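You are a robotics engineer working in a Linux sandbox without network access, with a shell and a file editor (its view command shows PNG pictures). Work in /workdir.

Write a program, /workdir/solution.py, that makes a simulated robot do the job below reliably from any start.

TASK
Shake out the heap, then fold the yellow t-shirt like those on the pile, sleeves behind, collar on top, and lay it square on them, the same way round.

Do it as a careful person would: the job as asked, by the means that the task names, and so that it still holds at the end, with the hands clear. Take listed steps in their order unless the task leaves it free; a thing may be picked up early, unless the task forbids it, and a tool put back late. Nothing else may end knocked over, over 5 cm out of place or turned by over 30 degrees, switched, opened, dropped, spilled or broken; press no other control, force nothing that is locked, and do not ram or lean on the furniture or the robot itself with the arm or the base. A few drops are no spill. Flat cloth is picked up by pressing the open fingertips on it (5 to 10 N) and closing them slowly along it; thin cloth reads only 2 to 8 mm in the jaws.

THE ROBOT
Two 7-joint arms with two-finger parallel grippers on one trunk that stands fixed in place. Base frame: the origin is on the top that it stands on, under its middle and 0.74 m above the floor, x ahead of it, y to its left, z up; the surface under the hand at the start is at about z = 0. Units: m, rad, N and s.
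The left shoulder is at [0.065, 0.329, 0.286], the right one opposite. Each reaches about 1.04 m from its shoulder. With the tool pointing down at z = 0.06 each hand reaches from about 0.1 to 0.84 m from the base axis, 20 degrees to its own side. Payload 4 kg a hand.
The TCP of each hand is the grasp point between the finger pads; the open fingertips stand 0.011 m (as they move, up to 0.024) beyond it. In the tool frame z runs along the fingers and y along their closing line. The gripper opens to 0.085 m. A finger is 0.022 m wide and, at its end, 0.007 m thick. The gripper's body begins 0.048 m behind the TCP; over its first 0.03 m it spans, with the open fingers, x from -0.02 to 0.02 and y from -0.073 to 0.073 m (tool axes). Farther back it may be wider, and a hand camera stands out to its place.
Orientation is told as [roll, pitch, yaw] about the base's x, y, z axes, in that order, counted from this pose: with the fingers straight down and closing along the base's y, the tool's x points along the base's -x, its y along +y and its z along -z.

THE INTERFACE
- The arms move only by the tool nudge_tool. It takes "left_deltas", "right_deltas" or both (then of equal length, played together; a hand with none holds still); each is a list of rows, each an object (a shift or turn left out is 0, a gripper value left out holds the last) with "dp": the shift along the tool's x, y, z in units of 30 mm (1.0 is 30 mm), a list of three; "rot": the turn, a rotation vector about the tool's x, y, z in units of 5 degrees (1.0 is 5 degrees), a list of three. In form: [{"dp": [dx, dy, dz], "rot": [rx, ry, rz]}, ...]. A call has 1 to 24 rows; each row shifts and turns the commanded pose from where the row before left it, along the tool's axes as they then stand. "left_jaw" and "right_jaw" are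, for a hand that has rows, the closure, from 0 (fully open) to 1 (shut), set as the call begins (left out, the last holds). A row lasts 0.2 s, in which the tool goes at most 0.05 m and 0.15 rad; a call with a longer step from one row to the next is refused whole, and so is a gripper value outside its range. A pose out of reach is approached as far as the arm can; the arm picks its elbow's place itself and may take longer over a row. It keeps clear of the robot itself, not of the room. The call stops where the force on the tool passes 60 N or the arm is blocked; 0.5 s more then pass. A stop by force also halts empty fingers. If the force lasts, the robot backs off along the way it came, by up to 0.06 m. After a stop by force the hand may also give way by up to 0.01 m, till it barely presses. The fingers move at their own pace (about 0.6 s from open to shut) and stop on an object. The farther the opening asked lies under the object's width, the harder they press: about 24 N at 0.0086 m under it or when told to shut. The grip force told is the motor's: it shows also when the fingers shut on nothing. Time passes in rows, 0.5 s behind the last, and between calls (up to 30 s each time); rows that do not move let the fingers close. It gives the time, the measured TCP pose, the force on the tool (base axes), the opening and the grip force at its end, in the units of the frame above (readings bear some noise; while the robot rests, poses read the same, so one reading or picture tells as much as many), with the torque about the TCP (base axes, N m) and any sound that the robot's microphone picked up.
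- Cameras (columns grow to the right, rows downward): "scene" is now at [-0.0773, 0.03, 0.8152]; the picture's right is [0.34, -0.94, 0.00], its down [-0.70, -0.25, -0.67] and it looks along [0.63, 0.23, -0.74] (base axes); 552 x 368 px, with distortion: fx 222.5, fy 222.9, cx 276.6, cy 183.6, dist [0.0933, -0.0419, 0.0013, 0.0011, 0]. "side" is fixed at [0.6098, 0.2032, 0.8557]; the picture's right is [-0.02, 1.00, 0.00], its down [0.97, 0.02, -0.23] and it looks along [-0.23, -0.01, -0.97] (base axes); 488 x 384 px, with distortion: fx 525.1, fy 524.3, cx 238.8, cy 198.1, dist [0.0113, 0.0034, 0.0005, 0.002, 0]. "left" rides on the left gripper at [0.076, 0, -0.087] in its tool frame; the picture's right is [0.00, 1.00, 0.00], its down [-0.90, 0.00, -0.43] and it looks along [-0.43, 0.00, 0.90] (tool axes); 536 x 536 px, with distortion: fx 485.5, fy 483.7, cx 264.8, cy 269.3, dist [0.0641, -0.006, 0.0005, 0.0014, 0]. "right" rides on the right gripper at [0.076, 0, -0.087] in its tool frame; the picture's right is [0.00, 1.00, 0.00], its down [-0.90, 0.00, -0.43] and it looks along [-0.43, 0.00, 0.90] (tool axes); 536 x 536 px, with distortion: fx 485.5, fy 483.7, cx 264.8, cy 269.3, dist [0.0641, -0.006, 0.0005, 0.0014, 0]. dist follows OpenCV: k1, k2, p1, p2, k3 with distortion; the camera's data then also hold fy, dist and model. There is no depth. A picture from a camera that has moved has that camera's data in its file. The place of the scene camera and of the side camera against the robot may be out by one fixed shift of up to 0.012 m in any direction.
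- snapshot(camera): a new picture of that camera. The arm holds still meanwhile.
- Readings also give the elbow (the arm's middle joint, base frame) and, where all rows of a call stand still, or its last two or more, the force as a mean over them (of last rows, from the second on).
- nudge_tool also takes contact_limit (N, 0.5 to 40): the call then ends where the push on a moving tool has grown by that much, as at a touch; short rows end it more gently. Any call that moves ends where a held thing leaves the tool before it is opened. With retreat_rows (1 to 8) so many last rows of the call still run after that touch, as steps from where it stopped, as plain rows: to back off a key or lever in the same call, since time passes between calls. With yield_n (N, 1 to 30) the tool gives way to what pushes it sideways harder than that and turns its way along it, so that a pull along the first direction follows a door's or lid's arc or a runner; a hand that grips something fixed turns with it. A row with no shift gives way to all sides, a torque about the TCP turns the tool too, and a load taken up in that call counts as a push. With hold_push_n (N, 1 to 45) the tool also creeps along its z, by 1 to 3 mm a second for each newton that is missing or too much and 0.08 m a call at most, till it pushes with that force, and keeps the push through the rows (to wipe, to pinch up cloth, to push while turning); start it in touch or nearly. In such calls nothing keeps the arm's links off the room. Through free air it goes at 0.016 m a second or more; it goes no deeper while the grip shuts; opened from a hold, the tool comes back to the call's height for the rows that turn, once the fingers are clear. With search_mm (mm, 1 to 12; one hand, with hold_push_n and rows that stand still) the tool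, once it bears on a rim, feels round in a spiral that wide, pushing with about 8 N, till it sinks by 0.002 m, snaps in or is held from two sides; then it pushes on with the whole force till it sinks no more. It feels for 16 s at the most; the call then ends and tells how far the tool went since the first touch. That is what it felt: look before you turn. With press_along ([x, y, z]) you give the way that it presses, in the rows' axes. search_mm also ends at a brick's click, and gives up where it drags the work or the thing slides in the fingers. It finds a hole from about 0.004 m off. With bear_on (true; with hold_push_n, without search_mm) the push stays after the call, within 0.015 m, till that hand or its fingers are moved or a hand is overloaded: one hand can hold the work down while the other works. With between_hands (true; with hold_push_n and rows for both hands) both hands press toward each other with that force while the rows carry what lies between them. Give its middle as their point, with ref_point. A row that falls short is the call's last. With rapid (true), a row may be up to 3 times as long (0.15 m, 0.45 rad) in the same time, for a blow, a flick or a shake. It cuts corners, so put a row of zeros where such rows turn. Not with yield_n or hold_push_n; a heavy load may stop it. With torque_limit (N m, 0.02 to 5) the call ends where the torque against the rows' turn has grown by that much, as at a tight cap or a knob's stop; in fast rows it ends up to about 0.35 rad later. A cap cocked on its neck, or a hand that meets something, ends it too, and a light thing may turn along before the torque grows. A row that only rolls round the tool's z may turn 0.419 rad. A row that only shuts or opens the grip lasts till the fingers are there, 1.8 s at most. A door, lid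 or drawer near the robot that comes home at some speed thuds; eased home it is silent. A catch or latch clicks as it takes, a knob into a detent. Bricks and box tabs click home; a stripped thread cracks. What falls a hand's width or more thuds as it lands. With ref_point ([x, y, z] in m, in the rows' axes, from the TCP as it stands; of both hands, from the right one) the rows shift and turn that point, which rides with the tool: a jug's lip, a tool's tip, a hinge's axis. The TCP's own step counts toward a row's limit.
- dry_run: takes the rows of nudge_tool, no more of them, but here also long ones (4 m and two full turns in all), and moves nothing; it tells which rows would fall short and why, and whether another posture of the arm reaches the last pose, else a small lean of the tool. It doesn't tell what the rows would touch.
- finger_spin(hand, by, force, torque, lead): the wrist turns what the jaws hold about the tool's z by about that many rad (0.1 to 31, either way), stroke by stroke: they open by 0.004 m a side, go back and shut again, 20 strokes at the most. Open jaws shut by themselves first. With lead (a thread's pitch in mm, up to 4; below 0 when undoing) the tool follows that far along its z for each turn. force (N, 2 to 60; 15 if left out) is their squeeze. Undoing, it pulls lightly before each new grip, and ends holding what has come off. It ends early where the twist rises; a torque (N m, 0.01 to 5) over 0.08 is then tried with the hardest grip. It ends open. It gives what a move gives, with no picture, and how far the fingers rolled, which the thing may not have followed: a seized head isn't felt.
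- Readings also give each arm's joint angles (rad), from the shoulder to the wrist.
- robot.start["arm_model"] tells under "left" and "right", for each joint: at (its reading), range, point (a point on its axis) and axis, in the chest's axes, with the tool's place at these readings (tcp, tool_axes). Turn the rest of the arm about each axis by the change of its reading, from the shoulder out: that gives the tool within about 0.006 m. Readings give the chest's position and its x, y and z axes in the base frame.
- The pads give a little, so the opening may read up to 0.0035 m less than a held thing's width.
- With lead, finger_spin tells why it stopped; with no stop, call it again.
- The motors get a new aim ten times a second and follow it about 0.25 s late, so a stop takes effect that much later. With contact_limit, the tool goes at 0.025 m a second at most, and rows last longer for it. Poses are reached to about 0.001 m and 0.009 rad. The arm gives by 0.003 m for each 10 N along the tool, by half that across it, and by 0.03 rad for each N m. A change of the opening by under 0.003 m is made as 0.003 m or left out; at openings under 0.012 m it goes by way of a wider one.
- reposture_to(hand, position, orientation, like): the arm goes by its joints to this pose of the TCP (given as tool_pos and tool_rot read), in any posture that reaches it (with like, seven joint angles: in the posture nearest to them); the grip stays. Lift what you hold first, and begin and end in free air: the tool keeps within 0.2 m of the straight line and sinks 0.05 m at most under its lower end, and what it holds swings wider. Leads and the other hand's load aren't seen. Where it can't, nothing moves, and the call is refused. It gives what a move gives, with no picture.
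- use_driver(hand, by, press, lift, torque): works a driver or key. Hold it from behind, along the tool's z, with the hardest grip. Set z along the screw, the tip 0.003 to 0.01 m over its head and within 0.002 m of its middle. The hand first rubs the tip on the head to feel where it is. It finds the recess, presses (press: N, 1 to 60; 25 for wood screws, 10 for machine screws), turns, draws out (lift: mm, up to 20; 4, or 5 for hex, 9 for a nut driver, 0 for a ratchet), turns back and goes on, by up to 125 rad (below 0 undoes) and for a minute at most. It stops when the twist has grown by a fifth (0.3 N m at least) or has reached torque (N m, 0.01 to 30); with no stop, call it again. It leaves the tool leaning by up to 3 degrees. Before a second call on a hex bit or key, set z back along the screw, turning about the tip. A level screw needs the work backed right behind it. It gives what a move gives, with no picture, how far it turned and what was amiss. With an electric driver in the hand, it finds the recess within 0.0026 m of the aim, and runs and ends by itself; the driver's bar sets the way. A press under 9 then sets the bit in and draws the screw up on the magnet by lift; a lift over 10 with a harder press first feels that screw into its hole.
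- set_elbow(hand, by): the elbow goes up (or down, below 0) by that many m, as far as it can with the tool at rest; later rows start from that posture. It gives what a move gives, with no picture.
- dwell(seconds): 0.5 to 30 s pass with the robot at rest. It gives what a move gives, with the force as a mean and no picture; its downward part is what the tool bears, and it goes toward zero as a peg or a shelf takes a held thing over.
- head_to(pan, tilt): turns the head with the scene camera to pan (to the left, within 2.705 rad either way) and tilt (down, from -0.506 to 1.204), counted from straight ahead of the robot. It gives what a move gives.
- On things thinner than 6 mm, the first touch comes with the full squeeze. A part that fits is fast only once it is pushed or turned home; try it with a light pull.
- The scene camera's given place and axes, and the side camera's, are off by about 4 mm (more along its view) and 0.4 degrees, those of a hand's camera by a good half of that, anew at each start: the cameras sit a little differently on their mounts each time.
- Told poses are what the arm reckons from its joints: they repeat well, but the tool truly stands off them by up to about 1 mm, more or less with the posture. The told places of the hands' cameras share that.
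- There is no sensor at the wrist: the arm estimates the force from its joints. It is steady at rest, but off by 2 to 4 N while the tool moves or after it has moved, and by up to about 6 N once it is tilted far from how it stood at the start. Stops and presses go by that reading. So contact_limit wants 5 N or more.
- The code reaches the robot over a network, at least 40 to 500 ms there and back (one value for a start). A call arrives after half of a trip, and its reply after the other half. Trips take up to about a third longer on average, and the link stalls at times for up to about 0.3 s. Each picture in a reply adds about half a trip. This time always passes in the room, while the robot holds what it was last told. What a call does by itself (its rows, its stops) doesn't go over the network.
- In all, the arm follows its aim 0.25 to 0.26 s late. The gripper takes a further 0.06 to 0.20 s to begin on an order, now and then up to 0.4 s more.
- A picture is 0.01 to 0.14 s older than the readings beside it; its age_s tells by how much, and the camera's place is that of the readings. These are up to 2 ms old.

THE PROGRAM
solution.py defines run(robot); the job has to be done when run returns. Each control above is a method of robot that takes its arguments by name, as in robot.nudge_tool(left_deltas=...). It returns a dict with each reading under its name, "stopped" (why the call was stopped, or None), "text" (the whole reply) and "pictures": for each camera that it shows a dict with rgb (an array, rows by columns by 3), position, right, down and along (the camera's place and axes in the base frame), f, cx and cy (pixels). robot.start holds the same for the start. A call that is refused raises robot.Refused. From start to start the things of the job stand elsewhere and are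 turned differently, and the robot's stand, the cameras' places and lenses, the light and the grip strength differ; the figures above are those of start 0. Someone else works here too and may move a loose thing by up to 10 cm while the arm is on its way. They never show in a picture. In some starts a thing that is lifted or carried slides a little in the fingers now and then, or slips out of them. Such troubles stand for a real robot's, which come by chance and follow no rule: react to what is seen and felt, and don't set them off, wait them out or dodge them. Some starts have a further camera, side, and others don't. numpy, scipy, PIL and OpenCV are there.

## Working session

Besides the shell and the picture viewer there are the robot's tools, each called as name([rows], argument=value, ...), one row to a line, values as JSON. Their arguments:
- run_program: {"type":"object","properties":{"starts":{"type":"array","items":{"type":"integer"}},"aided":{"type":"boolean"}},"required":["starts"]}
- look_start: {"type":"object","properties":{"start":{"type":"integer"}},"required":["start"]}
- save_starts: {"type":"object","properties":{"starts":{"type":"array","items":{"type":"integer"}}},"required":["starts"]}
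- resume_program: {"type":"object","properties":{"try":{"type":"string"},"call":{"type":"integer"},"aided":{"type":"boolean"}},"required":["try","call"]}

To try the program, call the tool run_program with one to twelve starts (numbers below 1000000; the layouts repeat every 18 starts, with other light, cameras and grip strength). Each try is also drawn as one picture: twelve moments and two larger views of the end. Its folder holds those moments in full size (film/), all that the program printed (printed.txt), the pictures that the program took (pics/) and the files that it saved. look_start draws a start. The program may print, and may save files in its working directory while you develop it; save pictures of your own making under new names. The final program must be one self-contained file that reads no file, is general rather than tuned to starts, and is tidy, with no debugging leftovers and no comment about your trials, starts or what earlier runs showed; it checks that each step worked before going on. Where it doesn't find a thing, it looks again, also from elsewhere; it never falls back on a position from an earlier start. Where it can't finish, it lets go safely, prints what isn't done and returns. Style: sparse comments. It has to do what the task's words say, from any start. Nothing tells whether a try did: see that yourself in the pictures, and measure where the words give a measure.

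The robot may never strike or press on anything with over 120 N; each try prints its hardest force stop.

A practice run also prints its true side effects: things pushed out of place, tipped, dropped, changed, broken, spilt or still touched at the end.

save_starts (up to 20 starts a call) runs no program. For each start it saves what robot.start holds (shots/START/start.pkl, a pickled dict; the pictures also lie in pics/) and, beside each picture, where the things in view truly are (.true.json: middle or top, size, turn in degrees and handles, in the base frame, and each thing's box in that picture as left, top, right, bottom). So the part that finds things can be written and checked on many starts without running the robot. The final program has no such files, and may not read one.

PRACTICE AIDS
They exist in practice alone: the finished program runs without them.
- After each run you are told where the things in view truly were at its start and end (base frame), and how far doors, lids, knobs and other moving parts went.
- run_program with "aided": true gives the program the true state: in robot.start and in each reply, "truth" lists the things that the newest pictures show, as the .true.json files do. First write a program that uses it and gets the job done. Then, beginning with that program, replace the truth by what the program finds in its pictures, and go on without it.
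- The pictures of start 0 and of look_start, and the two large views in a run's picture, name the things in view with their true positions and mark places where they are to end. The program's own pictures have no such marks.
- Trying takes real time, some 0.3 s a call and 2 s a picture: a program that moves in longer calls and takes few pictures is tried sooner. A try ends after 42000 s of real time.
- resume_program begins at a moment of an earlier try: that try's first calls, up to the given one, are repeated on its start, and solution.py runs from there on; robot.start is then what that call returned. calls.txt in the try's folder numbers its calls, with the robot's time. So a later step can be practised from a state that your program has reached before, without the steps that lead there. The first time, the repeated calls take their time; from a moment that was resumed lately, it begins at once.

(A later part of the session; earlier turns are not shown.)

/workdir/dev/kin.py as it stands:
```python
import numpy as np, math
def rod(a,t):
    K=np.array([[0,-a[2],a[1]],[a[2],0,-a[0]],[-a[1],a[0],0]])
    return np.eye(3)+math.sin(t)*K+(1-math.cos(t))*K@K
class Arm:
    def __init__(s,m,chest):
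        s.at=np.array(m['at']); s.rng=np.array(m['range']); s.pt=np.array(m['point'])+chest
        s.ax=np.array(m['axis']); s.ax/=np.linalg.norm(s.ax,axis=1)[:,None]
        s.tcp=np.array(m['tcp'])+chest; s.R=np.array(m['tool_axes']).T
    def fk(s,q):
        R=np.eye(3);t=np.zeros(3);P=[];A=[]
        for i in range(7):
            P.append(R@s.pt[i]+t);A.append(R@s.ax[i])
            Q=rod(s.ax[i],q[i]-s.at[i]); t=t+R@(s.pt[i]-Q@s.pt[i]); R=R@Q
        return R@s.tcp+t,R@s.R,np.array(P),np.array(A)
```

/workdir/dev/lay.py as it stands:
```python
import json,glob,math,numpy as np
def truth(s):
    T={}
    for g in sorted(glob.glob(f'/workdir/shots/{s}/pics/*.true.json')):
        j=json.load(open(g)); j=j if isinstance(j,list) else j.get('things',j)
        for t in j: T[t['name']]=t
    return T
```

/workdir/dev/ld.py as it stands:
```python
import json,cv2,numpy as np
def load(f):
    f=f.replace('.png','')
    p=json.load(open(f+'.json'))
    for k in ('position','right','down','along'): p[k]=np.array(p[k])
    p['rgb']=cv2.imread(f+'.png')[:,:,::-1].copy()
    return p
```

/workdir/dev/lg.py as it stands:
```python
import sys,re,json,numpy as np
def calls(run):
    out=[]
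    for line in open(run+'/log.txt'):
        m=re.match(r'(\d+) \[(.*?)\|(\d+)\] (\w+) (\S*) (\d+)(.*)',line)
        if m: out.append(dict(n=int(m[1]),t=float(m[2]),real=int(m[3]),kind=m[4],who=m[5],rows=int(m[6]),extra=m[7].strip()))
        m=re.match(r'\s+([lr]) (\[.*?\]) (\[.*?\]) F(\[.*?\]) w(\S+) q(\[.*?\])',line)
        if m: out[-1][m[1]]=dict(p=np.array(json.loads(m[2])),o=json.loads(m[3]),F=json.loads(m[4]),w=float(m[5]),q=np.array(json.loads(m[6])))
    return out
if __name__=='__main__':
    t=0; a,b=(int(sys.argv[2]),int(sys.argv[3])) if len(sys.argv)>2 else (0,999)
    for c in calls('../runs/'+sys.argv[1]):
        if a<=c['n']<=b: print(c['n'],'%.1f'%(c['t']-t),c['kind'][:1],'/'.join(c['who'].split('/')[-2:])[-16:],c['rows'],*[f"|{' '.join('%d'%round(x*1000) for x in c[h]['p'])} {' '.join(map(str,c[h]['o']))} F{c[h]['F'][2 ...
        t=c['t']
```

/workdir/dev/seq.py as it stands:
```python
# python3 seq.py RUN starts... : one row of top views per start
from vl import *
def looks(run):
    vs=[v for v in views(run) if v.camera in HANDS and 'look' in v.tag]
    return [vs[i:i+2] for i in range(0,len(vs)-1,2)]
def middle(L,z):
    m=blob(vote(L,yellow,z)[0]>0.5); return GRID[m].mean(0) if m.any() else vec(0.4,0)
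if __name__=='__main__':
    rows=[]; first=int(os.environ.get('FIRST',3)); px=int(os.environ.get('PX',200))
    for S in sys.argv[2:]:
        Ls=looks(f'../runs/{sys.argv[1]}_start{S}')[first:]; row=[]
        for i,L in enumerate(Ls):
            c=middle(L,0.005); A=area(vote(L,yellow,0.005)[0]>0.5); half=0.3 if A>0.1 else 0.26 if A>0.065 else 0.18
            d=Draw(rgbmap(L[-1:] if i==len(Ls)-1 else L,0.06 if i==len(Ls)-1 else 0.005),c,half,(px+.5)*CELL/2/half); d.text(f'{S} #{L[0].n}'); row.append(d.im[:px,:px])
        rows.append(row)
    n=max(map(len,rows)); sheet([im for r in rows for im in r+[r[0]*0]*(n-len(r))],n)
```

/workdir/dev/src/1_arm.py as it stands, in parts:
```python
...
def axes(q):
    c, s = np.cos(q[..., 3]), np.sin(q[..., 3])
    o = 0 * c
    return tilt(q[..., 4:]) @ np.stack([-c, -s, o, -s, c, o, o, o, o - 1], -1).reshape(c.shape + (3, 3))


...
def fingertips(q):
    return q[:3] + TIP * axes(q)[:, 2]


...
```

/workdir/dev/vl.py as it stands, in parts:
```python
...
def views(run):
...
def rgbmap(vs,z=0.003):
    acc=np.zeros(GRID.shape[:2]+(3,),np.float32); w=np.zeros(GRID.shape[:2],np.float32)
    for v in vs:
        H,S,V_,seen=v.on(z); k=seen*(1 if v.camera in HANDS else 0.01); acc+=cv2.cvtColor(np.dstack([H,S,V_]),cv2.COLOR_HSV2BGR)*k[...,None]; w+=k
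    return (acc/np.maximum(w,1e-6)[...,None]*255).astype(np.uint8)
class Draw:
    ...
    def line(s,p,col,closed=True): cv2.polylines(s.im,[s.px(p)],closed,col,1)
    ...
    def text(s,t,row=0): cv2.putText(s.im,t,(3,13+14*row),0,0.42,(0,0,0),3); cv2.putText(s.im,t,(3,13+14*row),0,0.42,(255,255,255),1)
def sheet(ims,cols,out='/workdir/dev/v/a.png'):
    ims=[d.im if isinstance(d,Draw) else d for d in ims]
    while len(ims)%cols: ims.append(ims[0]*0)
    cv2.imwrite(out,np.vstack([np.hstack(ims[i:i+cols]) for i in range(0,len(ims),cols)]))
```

View /workdir/dev/v/a.png

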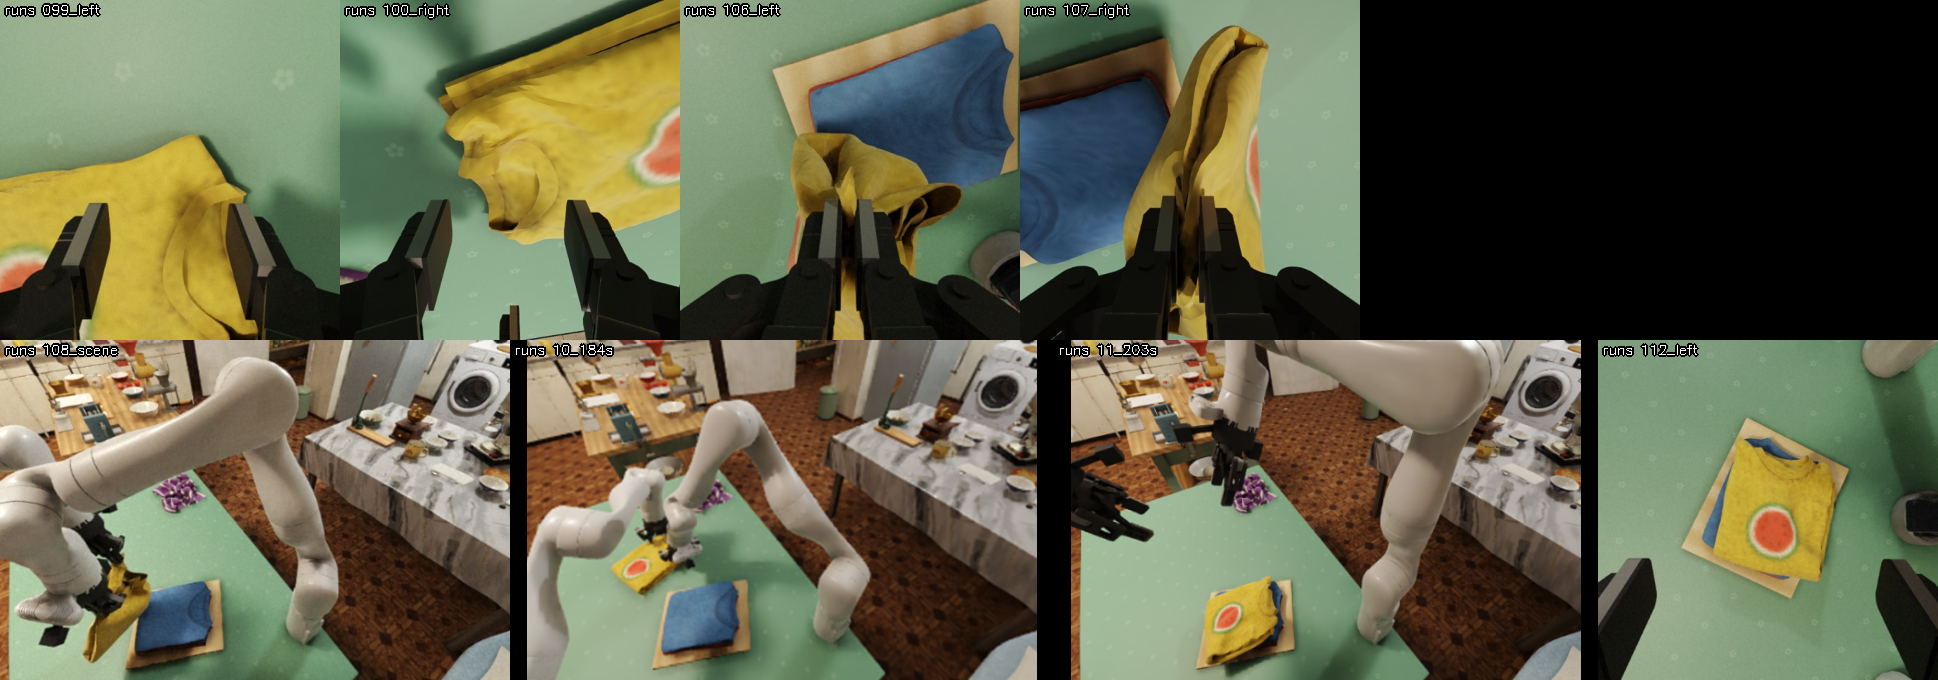

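```bash
cd /workdir/dev; cat > pw.py <<'E'
import sys,glob
from lg import *
for run in sorted(glob.glob('../runs/%s_start*'%sys.argv[1]),key=lambda s:int(s.split('start')[1])):
    C=calls(run); out=[]
    for i,c in enumerate(C):
        if c['who'].endswith('pinch') and c['rows']==5 and i+2<len(C) and C[i+1]['who'].endswith('pinch') and 'l' in c:
            n,m=C[i+1],C[i+2]; kind=[k for k in ('shake_out','lay_from_hem','fold_side','tuck_in','fold_across','carry_packet') if k in c['who']][0]
            if kind in sys.argv[2:]: out.append(kind[-5:]+' '+' '.join(f"{h}[z{c[h]['p'][2]*1e3:.0f} F{c[h]['F'][2]:.0f}>{n[h]['F'][2]:.0f} w{n[h]['w']*1e3:.1f}>{m[h]['w']*1e3:.1f} q3 {c[h]['q'][2]:.1f}]" for h in 'lr'))
    print(run[-3:],' | '.join(out))
E
python3 pw.py 009 fold_across carry_packet; python3 pw.py 009 fold_side; H=1 python3 hm.py 009 216 218 219 221 222 228 230 225
```

```text
216 cross l[z27 F4>6 w6.1>3.2 q3 -0.0] r[z27 F5>8 w5.1>4.4 q3 0.1] | acket l[z27 F5>10 w7.2>6.5 q3 -0.1] r[z27 F4>6 w7.6>7.2 q3 0.7]
217 
218 cross l[z26 F5>6 w7.6>2.7 q3 0.0] r[z28 F6>6 w3.2>3.2 q3 0.2] | acket l[z30 F5>6 w6.4>4.8 q3 0.3] r[z30 F3>6 w8.4>7.6 q3 -0.4]
219 cross l[z27 F6>7 w3.9>3.3 q3 -0.0] r[z27 F5>5 w3.9>3.9 q3 -0.2] | acket l[z28 F6>11 w11.1>8.7 q3 -0.0] r[z27 F4>9 w8.7>7.5 q3 0.8]
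220 
221 cross l[z28 F5>7 w2.4>2.4 q3 -0.2] r[z27 F4>5 w6.4>3.6 q3 -0.2] | acket l[z27 F3>5 w8.0>7.6 q3 1.0] r[z28 F3>5 w6.0>5.2 q3 -0.1]
222 cross l[z28 F6>7 w3.1>3.1 q3 0.2] r[z26 F5>6 w3.1>3.1 q3 -0.0] | acket l[z29 F4>8 w8.4>8.1 q3 0.0] r[z27 F4>10 w9.5>8.7 q3 0.9]
224 
225 cross l[z27 F5>8 w4.9>4.9 q3 0.2] r[z26 F5>9 w6.7>4.9 q3 -0.1] | acket l[z26 F6>10 w4.3>4.3 q3 0.7] r[z31 F1>2 w3.5>3.5 q3 1.0]
228 cross l[z27 F5>3 w2.0>2.0 q3 0.1] r[z27 F4>7 w3.2>3.2 q3 -0.1] | acket l[z28 F6>11 w10.9>9.5 q3 0.8] r[z27 F2>4 w6.5>6.0 q3 -0.1]
230 cross l[z28 F-0>4 w3.0>2.7 q3 -0.1] r[z28 F2>4 w6.5>3.4 q3 0.2] | acket l[z28 F4>10 w8.4>7.6 q3 -0.5] r[z28 F3>8 w8.4>7.6 q3 0.8]
232 cross l[z27 F6>6 w6.8>0.0 q3 -0.7] r[z26 F6>9 w3.7>3.1 q3 0.2] | acket l[z27 F4>6 w7.7>6.5 q3 0.9] r[z29 F2>6 w5.9>4.7 q3 -0.2]
216 _side l[z25 F4>7 w3.2>2.9 q3 -0.1] r[z28 F4>4 w3.6>3.6 q3 0.1] | _side l[z25 F6>9 w3.6>3.2 q3 -0.1] r[z25 F7>4 w2.9>2.9 q3 0.3]
217 
218 _side l[z26 F5>6 w3.6>3.6 q3 -0.1] r[z29 F5>6 w3.6>3.6 q3 -0.4] | _side l[z25 F4>8 w4.0>4.0 q3 0.0] r[z26 F7>6 w4.8>4.4 q3 -0.3]
219 _side l[z25 F3>7 w3.6>3.6 q3 -0.2] r[z27 F5>6 w2.7>2.4 q3 0.1] | _side l[z24 F8>10 w2.4>2.4 q3 -0.2] r[z26 F5>9 w4.8>4.5 q3 -0.1]
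220 
221 _side l[z26 F6>11 w3.6>3.6 q3 -0.1] r[z29 F6>7 w2.8>2.8 q3 0.4] | _side l[z28 F5>4 w4.0>4.0 q3 -0.3] r[z26 F6>5 w3.6>3.6 q3 0.0]
222 _side l[z26 F4>7 w3.9>3.6 q3 -0.1] r[z29 F3>4 w3.6>3.6 q3 0.5] | _side l[z27 F6>8 w3.1>3.1 q3 0.1] r[z25 F7>5 w4.5>3.9 q3 0.2]
224 
225 _side l[z26 F3>7 w4.1>3.5 q3 0.3] r[z29 F6>6 w3.2>3.2 q3 0.3] | _side l[z25 F6>10 w3.5>3.2 q3 -0.2] r[z25 F6>9 w2.7>2.7 q3 0.0]
228 _side l[z27 F5>5 w3.6>3.6 q3 -0.2] r[z28 F6>6 w4.1>3.6 q3 0.3] | _side l[z25 F7>8 w4.4>4.4 q3 -0.1] r[z25 F6>7 w3.6>3.6 q3 0.2]
230 _side l[z25 F7>9 w3.4>2.3 q3 0.0] r[z29 F3>4 w3.0>3.0 q3 0.4] | _side l[z25 F5>7 w4.2>4.2 q3 -0.3] r[z26 F3>6 w3.4>3.4 q3 -0.4]
232 _side l[z27 F7>7 w4.3>4.0 q3 -0.2] r[z25 F5>8 w3.1>2.8 q3 -0.1] | _side l[z29 F4>5 w4.0>4.0 q3 -0.6] r[z26 F3>3 w3.7>3.7 q3 0.1]
216 edges vs pile (mm, + sticks out): collar -9 fold -3 left 5 right 14 fill 0.62 thick p5/50/95 [16. 36. 46.]
218 edges vs pile (mm, + sticks out): collar -14 fold 9 left -1 right 39 fill 0.67 thick p5/50/95 [34. 47. 61.]
219 edges vs pile (mm, + sticks out): collar 4 fold -24 left -6 right 11 fill 0.63 thick p5/50/95 [-13.  44.  54.]
221 edges vs pile (mm, + sticks out): collar -7 fold -2 left 4 right 4 fill 0.65 thick p5/50/95 [-50.  40.  61.]
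222 edges vs pile (mm, + sticks out): collar -7 fold 6 left 1 right 9 fill 0.65 thick p5/50/95 [23. 32. 42.]
228 edges vs pile (mm, + sticks out): collar -6 fold 14 left 1 right 5 fill 0.65 thick p5/50/95 [-19.  19.  36.]
230 edges vs pile (mm, + sticks out): collar 9 fold -8 left 2 right 19 fill 0.64 thick p5/50/95 [ 8. 41. 50.]Traceback (most recent call last):
  File "/workdir/dev/hm.py", line 31, in <module>
    print(S,'edges vs pile (mm, + sticks out): collar %.0f fold %.0f left %.0f right %.0f'%(a.max()*1e3-114.5,-a.min()*1e3-114.5,t.max()*1e3-94.5,-t.min()*1e3-94.5),'fill %.2f'%(m.sum()*1e-6/np.ptp(a)/np.ptp(t)),'thick p5/50/95',(np.percentile(zz,[5,50,95])*1e3).round())
                                                                                            ~~~~~^^
    return umr_maximum(a, axis, None, out, keepdims, initial, where)
ValueError: zero-size array to reduction operation maximum which has no identity
```

View /workdir/dev/v/a.png

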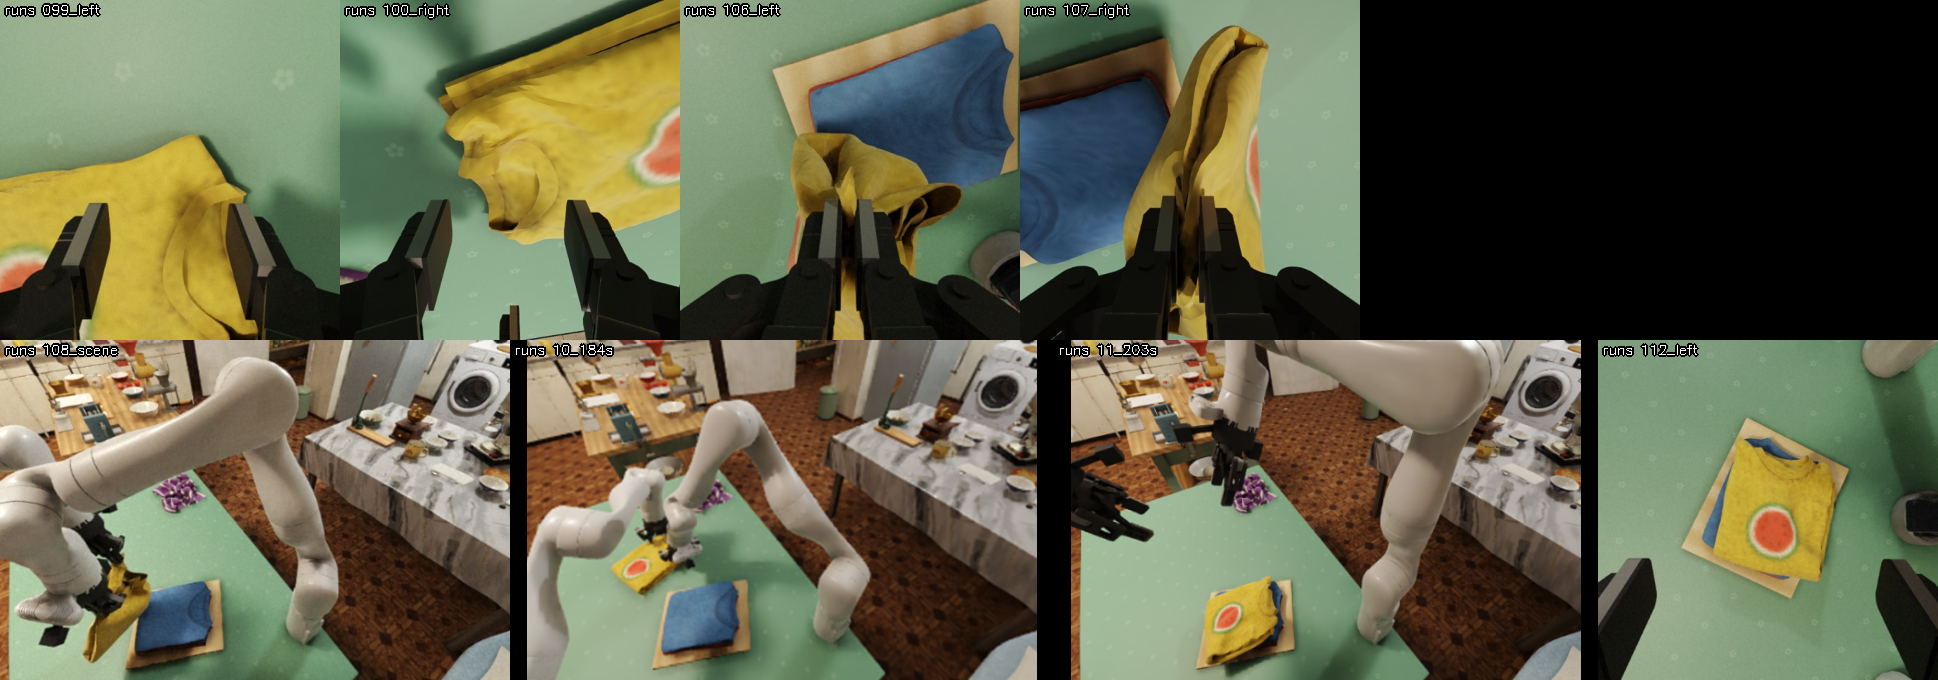

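```bash
cd /workdir/dev; H=1 python3 hm.py 009 216 218 219 221 222 228 230 232 >/dev/null
```

```text
(no output)
```

View /workdir/dev/v/a.png

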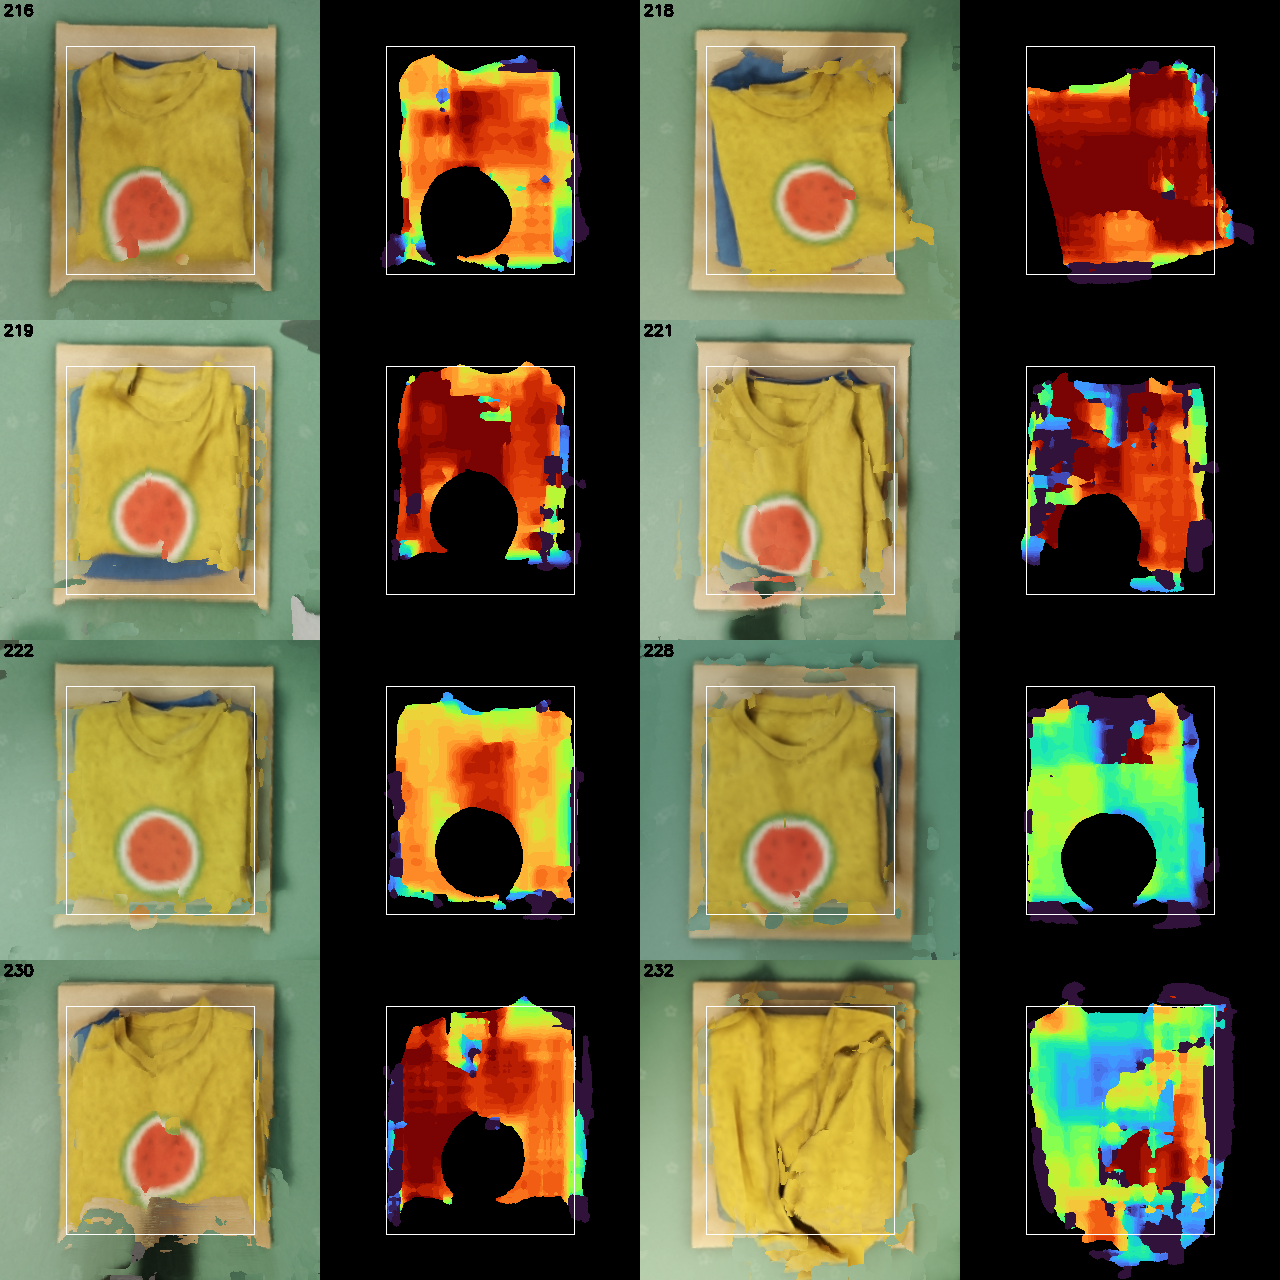

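```bash
cd /workdir/dev; python3 lg.py 009_start216 39 47; python3 lg.py 009_start228 38 46; cat > v4.py <<'E'
from seq import *
from lg import calls
ims=[]
for S in sys.argv[3:]:
    run=f'../runs/{sys.argv[1]}_start{S}'; Ls=looks(run); k=int(sys.argv[2]); C=calls(run)
    A,B=Ls[k],Ls[k+1]; c=middle(A,0.004)
    for L in (A,B):
        d=Draw(rgbmap(L,0.004),c,0.29,1.2); d.text(f'{S} #{L[0].n}')
        for x in C:
            if A[0].n<x['n']<B[0].n and 'l' in x and x['l']['p'][2]<0.06:
                for h in 'lr':
                    q=np.r_[x[h]['p'],np.radians(x[h]['o'])]; p=fingertips(q); R=axes(q)
                    for s in (1,-1): d.line([p+s*R[:,1]*x[h]['w']/2+R[:,0]*0.011,p+s*R[:,1]*x[h]['w']/2-R[:,0]*0.011],(255,0,0) if x[h]['w']>0.02 else (0,0,255))
        ims.append(d)
sheet(ims,4)
E
python3 v4.py 009 3 216 228 230 219 221 222
```

```text
39 3.8 n pinch/travel 6 |378 465 106 159 -2 -4 F-0 w30.0 q-0.6 0.4 -0.2 2.1 0.0 0.7 0.8 |664 311 105 -127 25 26 F-1 w29.6 q0.9 1.2 0.2 0.6 -0.2 0.7 0.2 
42 2.2 n pinch/pinch 4 |378 465 27 159 -2 -4 F1 w30.0 q-0.6 0.6 -0.1 2.1 0.1 0.4 0.7 |664 311 29 -127 25 26 F2 w29.6 q0.9 1.3 0.2 0.7 -0.2 0.6 0.2 
43 1.7 n pinch/pinch 5 |374 452 25 159 -1 -4 F4 w30.0 q-0.5 0.6 -0.1 2.2 0.1 0.4 0.7 |676 306 28 -127 25 26 F4 w30.0 q0.8 1.3 0.1 0.6 -0.2 0.6 0.2 
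44 6.3 n pinch/pinch 4 |374 450 26 159 -1 -4 F7 w3.2 q-0.5 0.6 -0.1 2.2 0.1 0.4 0.7 |677 306 28 -126 25 26 F4 w3.6 q0.8 1.3 0.1 0.6 -0.2 0.6 0.2 
45 2.9 n old_in/fold_over 11 |321 310 37 159 4 27 F2 w2.9 q0.9 0.7 0.5 2.4 0.4 0.3 -0.6 |641 198 37 -127 10 27 F0 w3.6 q0.6 1.1 -0.1 0.9 -0.3 0.7 0.5 
46 3.1 n fold_over/let_go 7 |311 284 117 159 4 27 F-1 w30.0 q1.1 0.4 0.5 2.3 0.4 0.7 -0.5 |632 172 115 -127 10 26 F-0 w29.6 q0.6 1.0 -0.1 1.0 -0.3 0.7 0.5 
47 3.6 n look/travel 5 |465 350 469 136 12 -27 F-0 w85.1 q0.1 0.2 0.7 1.3 -0.6 1.8 1.2 |415 143 466 -125 14 31 F1 w84.7 q0.8 0.3 -0.1 1.2 -0.1 1.1 0.1 
38 3.1 n pinch/travel 6 |416 413 105 152 -2 -4 F1 w30.4 q-0.5 0.5 -0.2 2.0 0.1 0.7 0.7 |657 222 108 -159 26 5 F-1 w29.9 q0.9 1.2 0.3 0.6 -0.0 1.0 -0.5 
41 2.1 n pinch/pinch 4 |416 413 27 152 -2 -4 F-0 w30.4 q-0.4 0.7 -0.2 2.1 0.1 0.5 0.6 |658 223 31 -159 26 5 F-0 w29.9 q0.9 1.3 0.3 0.6 -0.0 0.9 -0.5 
42 1.6 n pinch/pinch 5 |411 400 27 152 -2 -3 F5 w30.8 q-0.4 0.6 -0.2 2.1 0.1 0.4 0.6 |668 213 28 -159 26 6 F6 w30.4 q0.9 1.3 0.3 0.7 -0.0 0.8 -0.5 
43 6.3 n pinch/pinch 4 |410 399 27 152 -2 -4 F5 w3.6 q-0.4 0.7 -0.2 2.1 0.1 0.5 0.6 |667 212 28 -159 26 5 F6 w4.1 q0.9 1.3 0.3 0.7 -0.0 0.9 -0.5 
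44 3.1 n old_in/fold_over 12 |320 235 34 152 14 25 F-2 w3.6 q1.2 0.7 0.4 2.4 0.6 0.3 -0.9 |620 106 35 -159 14 25 F1 w3.6 q0.5 1.0 -0.2 1.4 -0.3 0.4 0.1 
45 2.2 n fold_over/let_go 7 |306 210 116 152 14 25 F-2 w29.6 q1.2 0.4 0.3 2.3 0.5 0.7 -0.8 |606 81 113 -159 14 25 F-2 w29.6 q0.4 0.8 -0.2 1.4 -0.3 0.5 0.1 
46 3.2 n look/travel 5 |455 289 468 126 8 -30 F-1 w84.8 q0.1 0.1 0.6 1.4 -0.6 1.7 1.3 |398 113 462 -126 15 26 F-2 w85.2 q0.7 0.2 -0.2 1.2 -0.0 1.2 0.0 
```

View /workdir/dev/v/a.png

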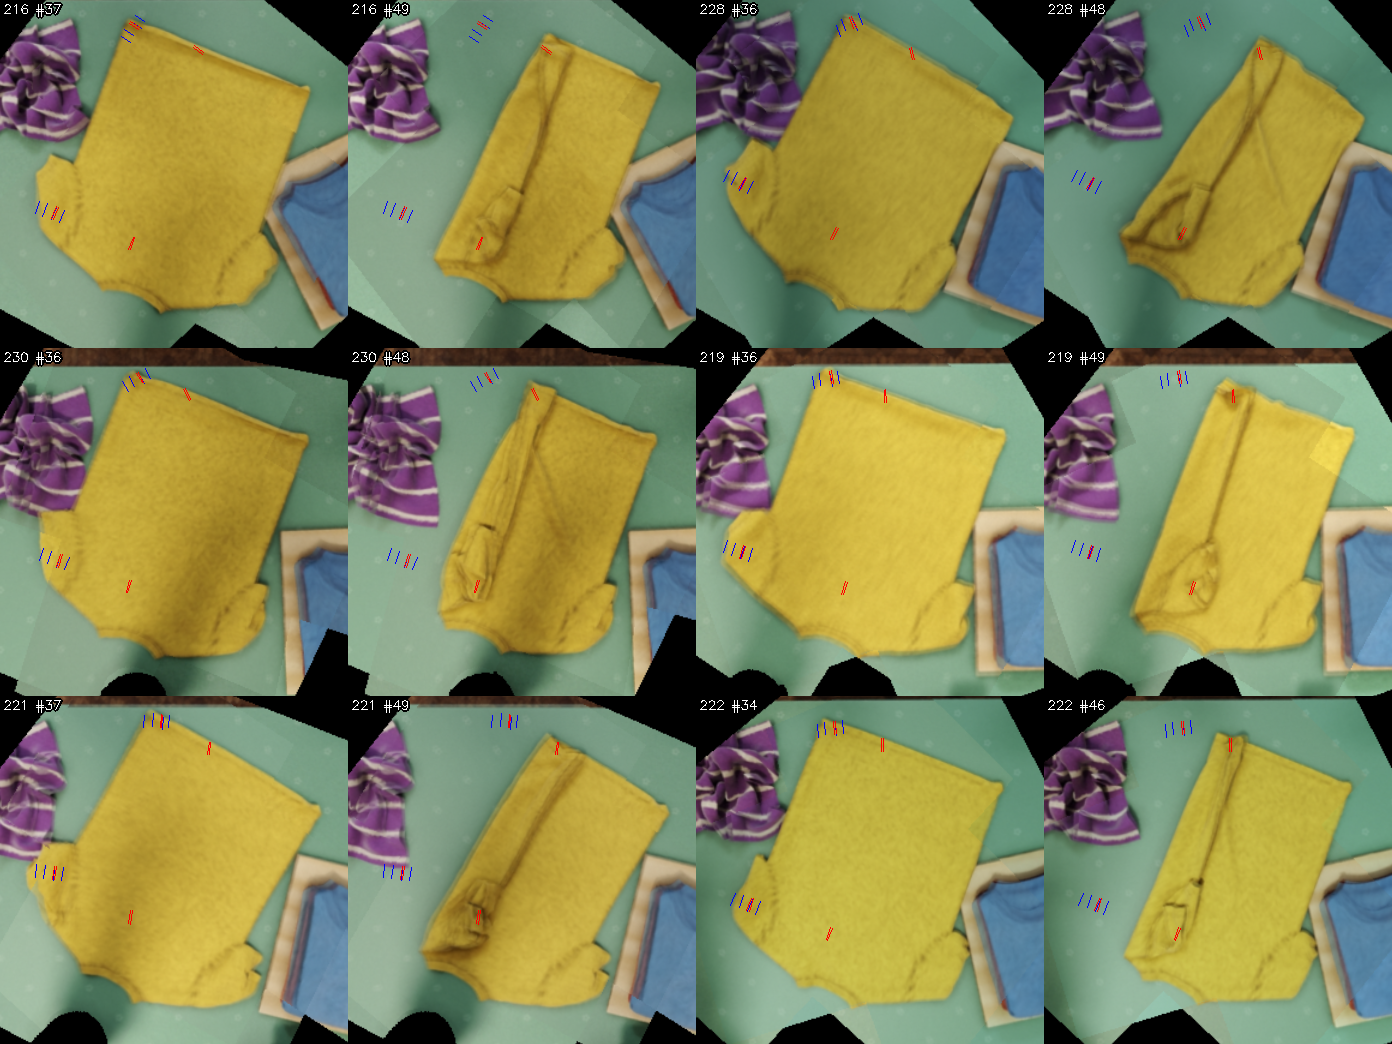

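```bash
cd /workdir; python3 - <<'E'
import json,glob
f=sorted(glob.glob('shots/0/pics/*.true.json'))[-1]; print(f)
for t in json.load(open(f)) if isinstance(json.load(open(f)),list) else json.load(open(f))['things']: print(t)
E
grep truth runs/009_start{216,222,228,219,221,230,218}/log.txt | awk -F: '{a[$1]=$0} END{for(k in a) print a[k]}' | cut -c1-250; cat dev/fake.py
```

```text
shots/0/pics/000_side.true.json
{'name': 'yellow t-shirt', 'centre': [0.596, 0.236, 0.032], 'corners': [[0.7, 0.207, 0.002], [0.511, 0.325, 0.003], [0.488, 0.272, 0.004], [0.66, 0.127, 0.008]], 'top_z': 0.111, 'own_corners': [[0.518, 0.221, 0.001], [0.588, 0.239, 0.001], [0.659, 0.146, 0.001], [0.53, 0.305, 0.001]], 'lies_open': 0.21, 'neck': [0.682, 0.226, 0.005], 'box': [193, 244, 324, 384]}
{'name': 'folded blue t-shirt', 'centre': [0.349, -0.026, 0.041], 'size': [0.189, 0.229, 0.021], 'yaw': -63.0, 'tilt': 0, 'foot_top_z': [0.031, 0.052], 'box': [37, 79, 178, 225]}
{'name': 'folded red t-shirt', 'centre': [0.352, -0.033, 0.02], 'size': [0.189, 0.229, 0.021], 'yaw': -65.0, 'tilt': 0, 'foot_top_z': [0.008, 0.032], 'box': [68, 181, 175, 227]}
{'name': 'washing board', 'centre': [0.351, -0.028, 0.005], 'size': [0.22, 0.27, 0.01], 'yaw': -64.0, 'tilt': 0, 'foot_top_z': [0.0, 0.01], 'box': [23, 67, 202, 259]}
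{'name': 'purple towel', 'centre': [0.598, 0.523, 0.016], 'corners': [[0.693, 0.419, 0.012], [0.684, 0.628, 0.001], [0.509, 0.628, 0.001], [0.518, 0.407, 0.001]], 'top_z': 0.049, 'own_corners': [[0.53, 0.397, 0.001], [0.693, 0.419, 0.012], [0.653, 0.626, 0.001], [0.509, 0.628, 0.001]], 'lies_open': 0.29, 'box': [367, 246, 493, 382]}
runs/009_start216/log.txt:   truth [0.344, -0.031, 0.068] [[0.371, 0.06, 0.068], [0.434, -0.009, 0.065], [0.383, -0.07, 0.071], [0.325, 0.027, 0.066]] [0.426, 0.024, 0.057] 0.24 0.097
runs/009_start222/log.txt:   truth [0.326, -0.222, 0.067] [[0.411, -0.196, 0.069], [0.423, -0.234, 0.065], [0.372, -0.268, 0.062], [0.337, -0.209, 0.064]] [0.426, -0.208, 0.055] 0.25 0.092
runs/009_start230/log.txt:   truth [0.224, -0.026, 0.068] [[0.301, 0.056, 0.071], [0.305, -0.061, 0.056], [0.241, -0.055, 0.067], [0.201, 0.026, 0.07]] [0.326, -0.014, 0.053] 0.26 0.096
runs/009_start221/log.txt:   truth [0.219, -0.108, 0.07] [[0.318, -0.107, 0.066], [0.302, -0.163, 0.066], [0.161, -0.188, 0.079], [0.21, -0.079, 0.082]] [0.32, -0.122, 0.063] 0.24 0.103
runs/009_start219/log.txt:   truth [0.263, -0.147, 0.069] [[0.348, -0.124, 0.064], [0.343, -0.176, 0.065], [0.283, -0.151, 0.056], [0.288, -0.158, 0.07]] [0.36, -0.151, 0.054] 0.24 0.1
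runs/009_start228/log.txt:   truth [0.318, -0.071, 0.068] [[0.411, -0.034, 0.067], [0.356, -0.169, 0.079], [0.297, -0.131, 0.062], [0.329, -0.006, 0.071]] [0.422, -0.107, 0.066] 0.25 0.096
runs/009_start218/log.txt:   truth [0.284, -0.003, 0.067] [[0.327, -0.101, 0.064], [0.228, -0.075, 0.062], [0.242, -0.009, 0.062], [0.299, -0.023, 0.057]] [0.278, -0.1, 0.054] 0.25 0.096
# joint-level stand-in for catching programming errors before a real try
import pickle,json,numpy as np,math,os,sys
from scipy.spatial.transform import Rotation as Rot
from kin import Arm
import lay
DOWN=np.diag([-1.,1,-1]); H=('left','right')
class Refused(Exception): pass
class Fake:
    Refused=Refused
    def __init__(s,S,mod,world=None):
        s.start=pickle.load(open(f'/workdir/shots/{S%18}/start.pkl','rb')); s.m=mod
        s.start['truth']=list(lay.truth(S%18).values())
        s.arm={h:Arm(s.start['arm_model'][h],np.array(s.start['chest position'])) for h in H}
        s.q={h:np.array(s.start[h+'_joint angles']) for h in H}; s.w={h:0.085 for h in H}; s.F={h:0 for h in H}
        s.aim={h:s.arm[h].fk(s.q[h])[:2] for h in H}; s.t=0; s.world=world
    def ik(s,h,q,p,R,like=None,n=25):
        a=s.arm[h]; q=q.copy()
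        for i in range(n):
            t,S,P,A=a.fk(q); e=np.r_[p-t,Rot.from_matrix(R@S.T).as_rotvec()*0.3]
            if np.abs(e).max()<2e-4 and (like is None or i>n-10): break
            J=np.r_[np.cross(A,t-P).T,A.T*0.3]
            free=np.ones(7)
            for _ in range(2):
                Jf=J*free; G=Jf.T@np.linalg.inv(Jf@Jf.T+1e-4*np.eye(6)); d=G@e
                if like is not None and i<n-15: d+=(np.eye(7)-G@Jf)@(like-q)*0.5*free
                d*=min(1,0.25/np.abs(d).max())
                hit=(q+d<a.rng[:,0])|(q+d>a.rng[:,1])
                if not hit.any(): break
                free[hit]=0
            q=np.clip(q+d,a.rng[:,0],a.rng[:,1])
        t,S,_,_=a.fk(q)
        return q,np.linalg.norm(p-t),Rot.from_matrix(R@S.T).magnitude()
    def state(s,text='',stopped=None):
        st=dict(s.start,text=text,stopped=stopped,time=s.t); st.pop('pictures')
        for h in H:
            t,R,P,_=s.arm[h].fk(s.q[h])
            st[h+'_tool_pos']=t.round(4).tolist(); st[h+'_tool_rot']=Rot.from_matrix(R@DOWN).as_euler('xyz').round(4).tolist()
            st[h+'_joint angles']=s.q[h].tolist(); st[h+'_elbow']=P[3].tolist(); st[h+'_grip_width']=s.w[h]; st[h+'_force']=[0,0,s.F[h]]
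        return st
    def tip(s,h):
        t,R,_,_=s.arm[h].fk(s.q[h]); return t+0.0237*R[:,2]
    def nudge_tool(s,**kw):
        m=s.m; text=''; lim=3 if kw.get('rapid') else 1
        hands=[h for h in H if kw.get(h+'_deltas')]; n=len(kw[hands[0]+'_deltas']); assert 1<=n<=24 and all(len(kw[h+'_deltas'])==n for h in hands)
        for h in hands:
            s.F[h]=7 if 'hold_push_n' in kw else 0
            if h+'_jaw' in kw:
                assert 0<=kw[h+'_jaw']<=1; w=0.085*(1-kw[h+'_jaw'])
                if s.world: w=s.world.jaw(s,h,w)
                s.w[h]=w
        worst=1
        for i in range(n):
            short=False
            for h in hands:
                r=kw[h+'_deltas'][i]; p,R=s.aim[h]
                d=np.array(r.get('dp',[0,0,0]))*.03;w=np.radians(np.array(r.get('rot',[0,0,0]))*5)
                assert np.linalg.norm(d)<=.05*lim and np.linalg.norm(w)<=.15*lim,(d,w)
                s.aim[h]=p+R@d,R@Rot.from_rotvec(w).as_matrix()
                s.q[h],ep,er=s.ik(h,s.q[h],*s.aim[h])
                if ep>0.006 or er>0.05: short=True; text+=f'\nWARN {h} hand out of reach row {i+1} {ep:.3f} {er:.2f}'
                if s.tip(h)[2]<-0.004 and s.w[h]<0.06: text+=f'\nWARN {h} under the table'
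            st=s.state(); q=[m.to_pose(h,np.array(st[h+'_tool_pos']),s.arm[h].fk(s.q[h])[1],s.q[h][6]) for h in H]
            worst=min(worst,m.clearance(*q))
            if s.world: s.world.step(s)
            s.t+=0.2
            if short:
                for h in hands: s.aim[h]=s.arm[h].fk(s.q[h])[:2]
                break
        if worst<0.012: text+=f'\nWARN clearance {worst:.3f}'
        s.t+=0.7
        return s.state(text)
    def reposture_to(s,hand,position,orientation,like):
        R=Rot.from_euler('xyz',orientation).as_matrix()@DOWN; like=np.array(like)
        q,ep,er=s.ik(hand,like,np.array(position),R,like,60)
        if ep>0.003: raise Refused('no')
        s.q[hand]=q; s.aim[hand]=(np.array(position),R); s.t+=2; return s.state()
    def snapshot(s,camera):
        p=dict(s.start['pictures'][camera])
        if camera in H:
            t,R,_,_=s.arm[camera].fk(s.q[camera])
            p.update(position=t+R@[0.076,0,-0.087],right=R[:,1],down=R@[-0.903,0,-0.43],along=R@[-0.43,0,0.903])
        if s.world: p['rgb']=s.world.render(p)
        return dict(s.state(),pictures={camera:p})
    def head_to(s,pan,tilt): return s.state()
    def dwell(s,seconds): return s.state()
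```

View /workdir/runs/009_start222/film.png

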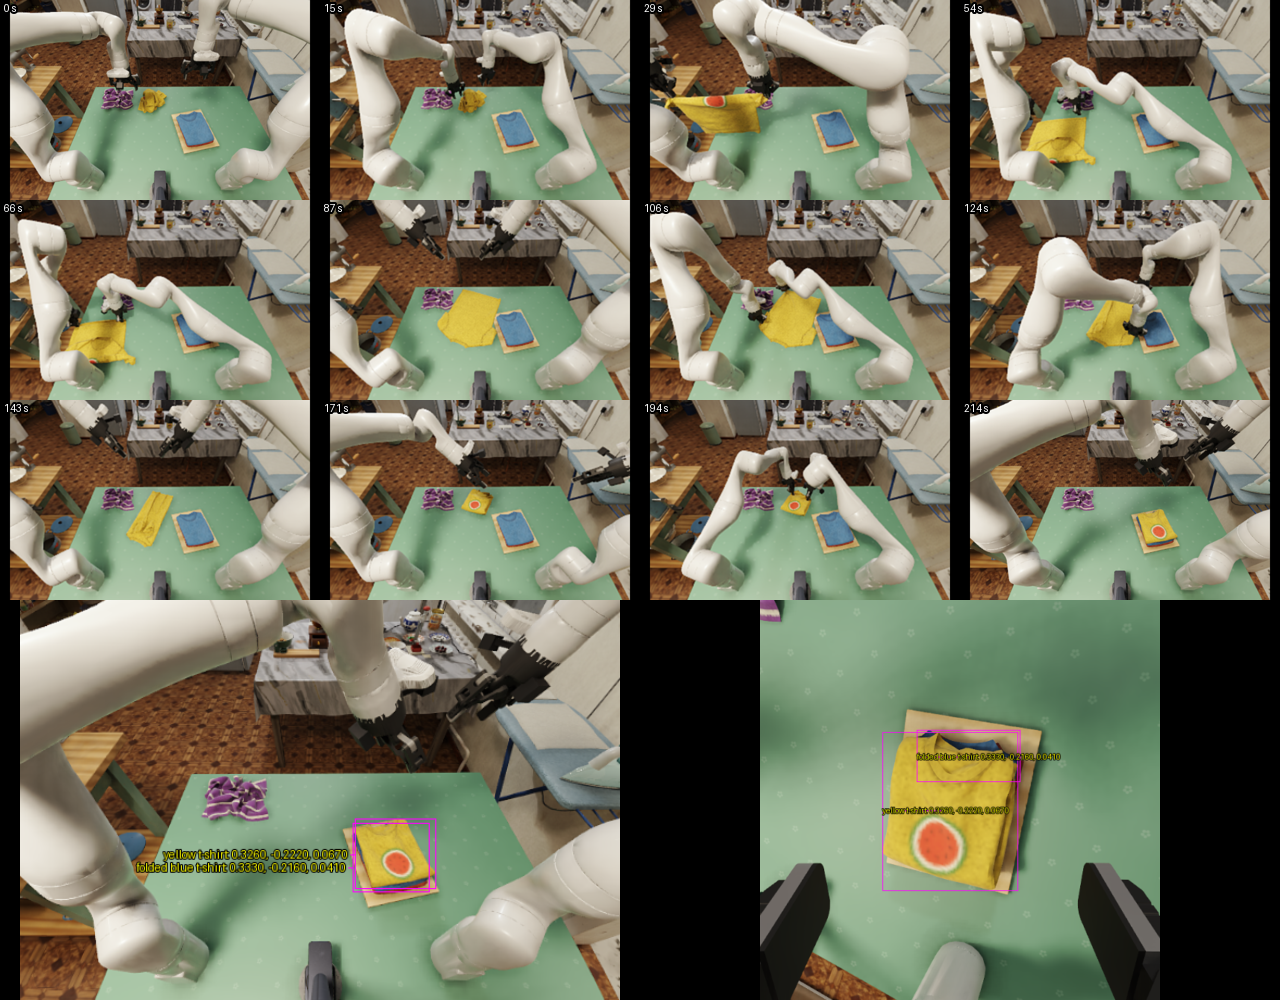

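```bash
cd /workdir/dev; cat > v5.py <<'E'
# hover pictures: python3 v5.py RUN tag starts
from vl import *
fs=[]
for S in sys.argv[3:]:
    run=f'../runs/{sys.argv[1]}_start{S}'
    vs=[v for v in views(run) if sys.argv[2] in v.tag and 'pinch' in v.tag]
    k=[int(x) for x in os.environ.get('K','').split()] or range(len(vs))
    for i in k:
        if i<len(vs):
            im=cv2.resize(vs[i].picture['rgb'][:440,:,::-1],None,fx=.62,fy=.62,interpolation=cv2.INTER_AREA); cv2.putText(im,f'{S} #{vs[i].n} {vs[i].camera}',(3,14),0,.5,(255,255,255),1); fs.append(im)
sheet(fs,4)
E
python3 v5.py 009 fold_side 216 218 222 225
```

```text
(no output)
```

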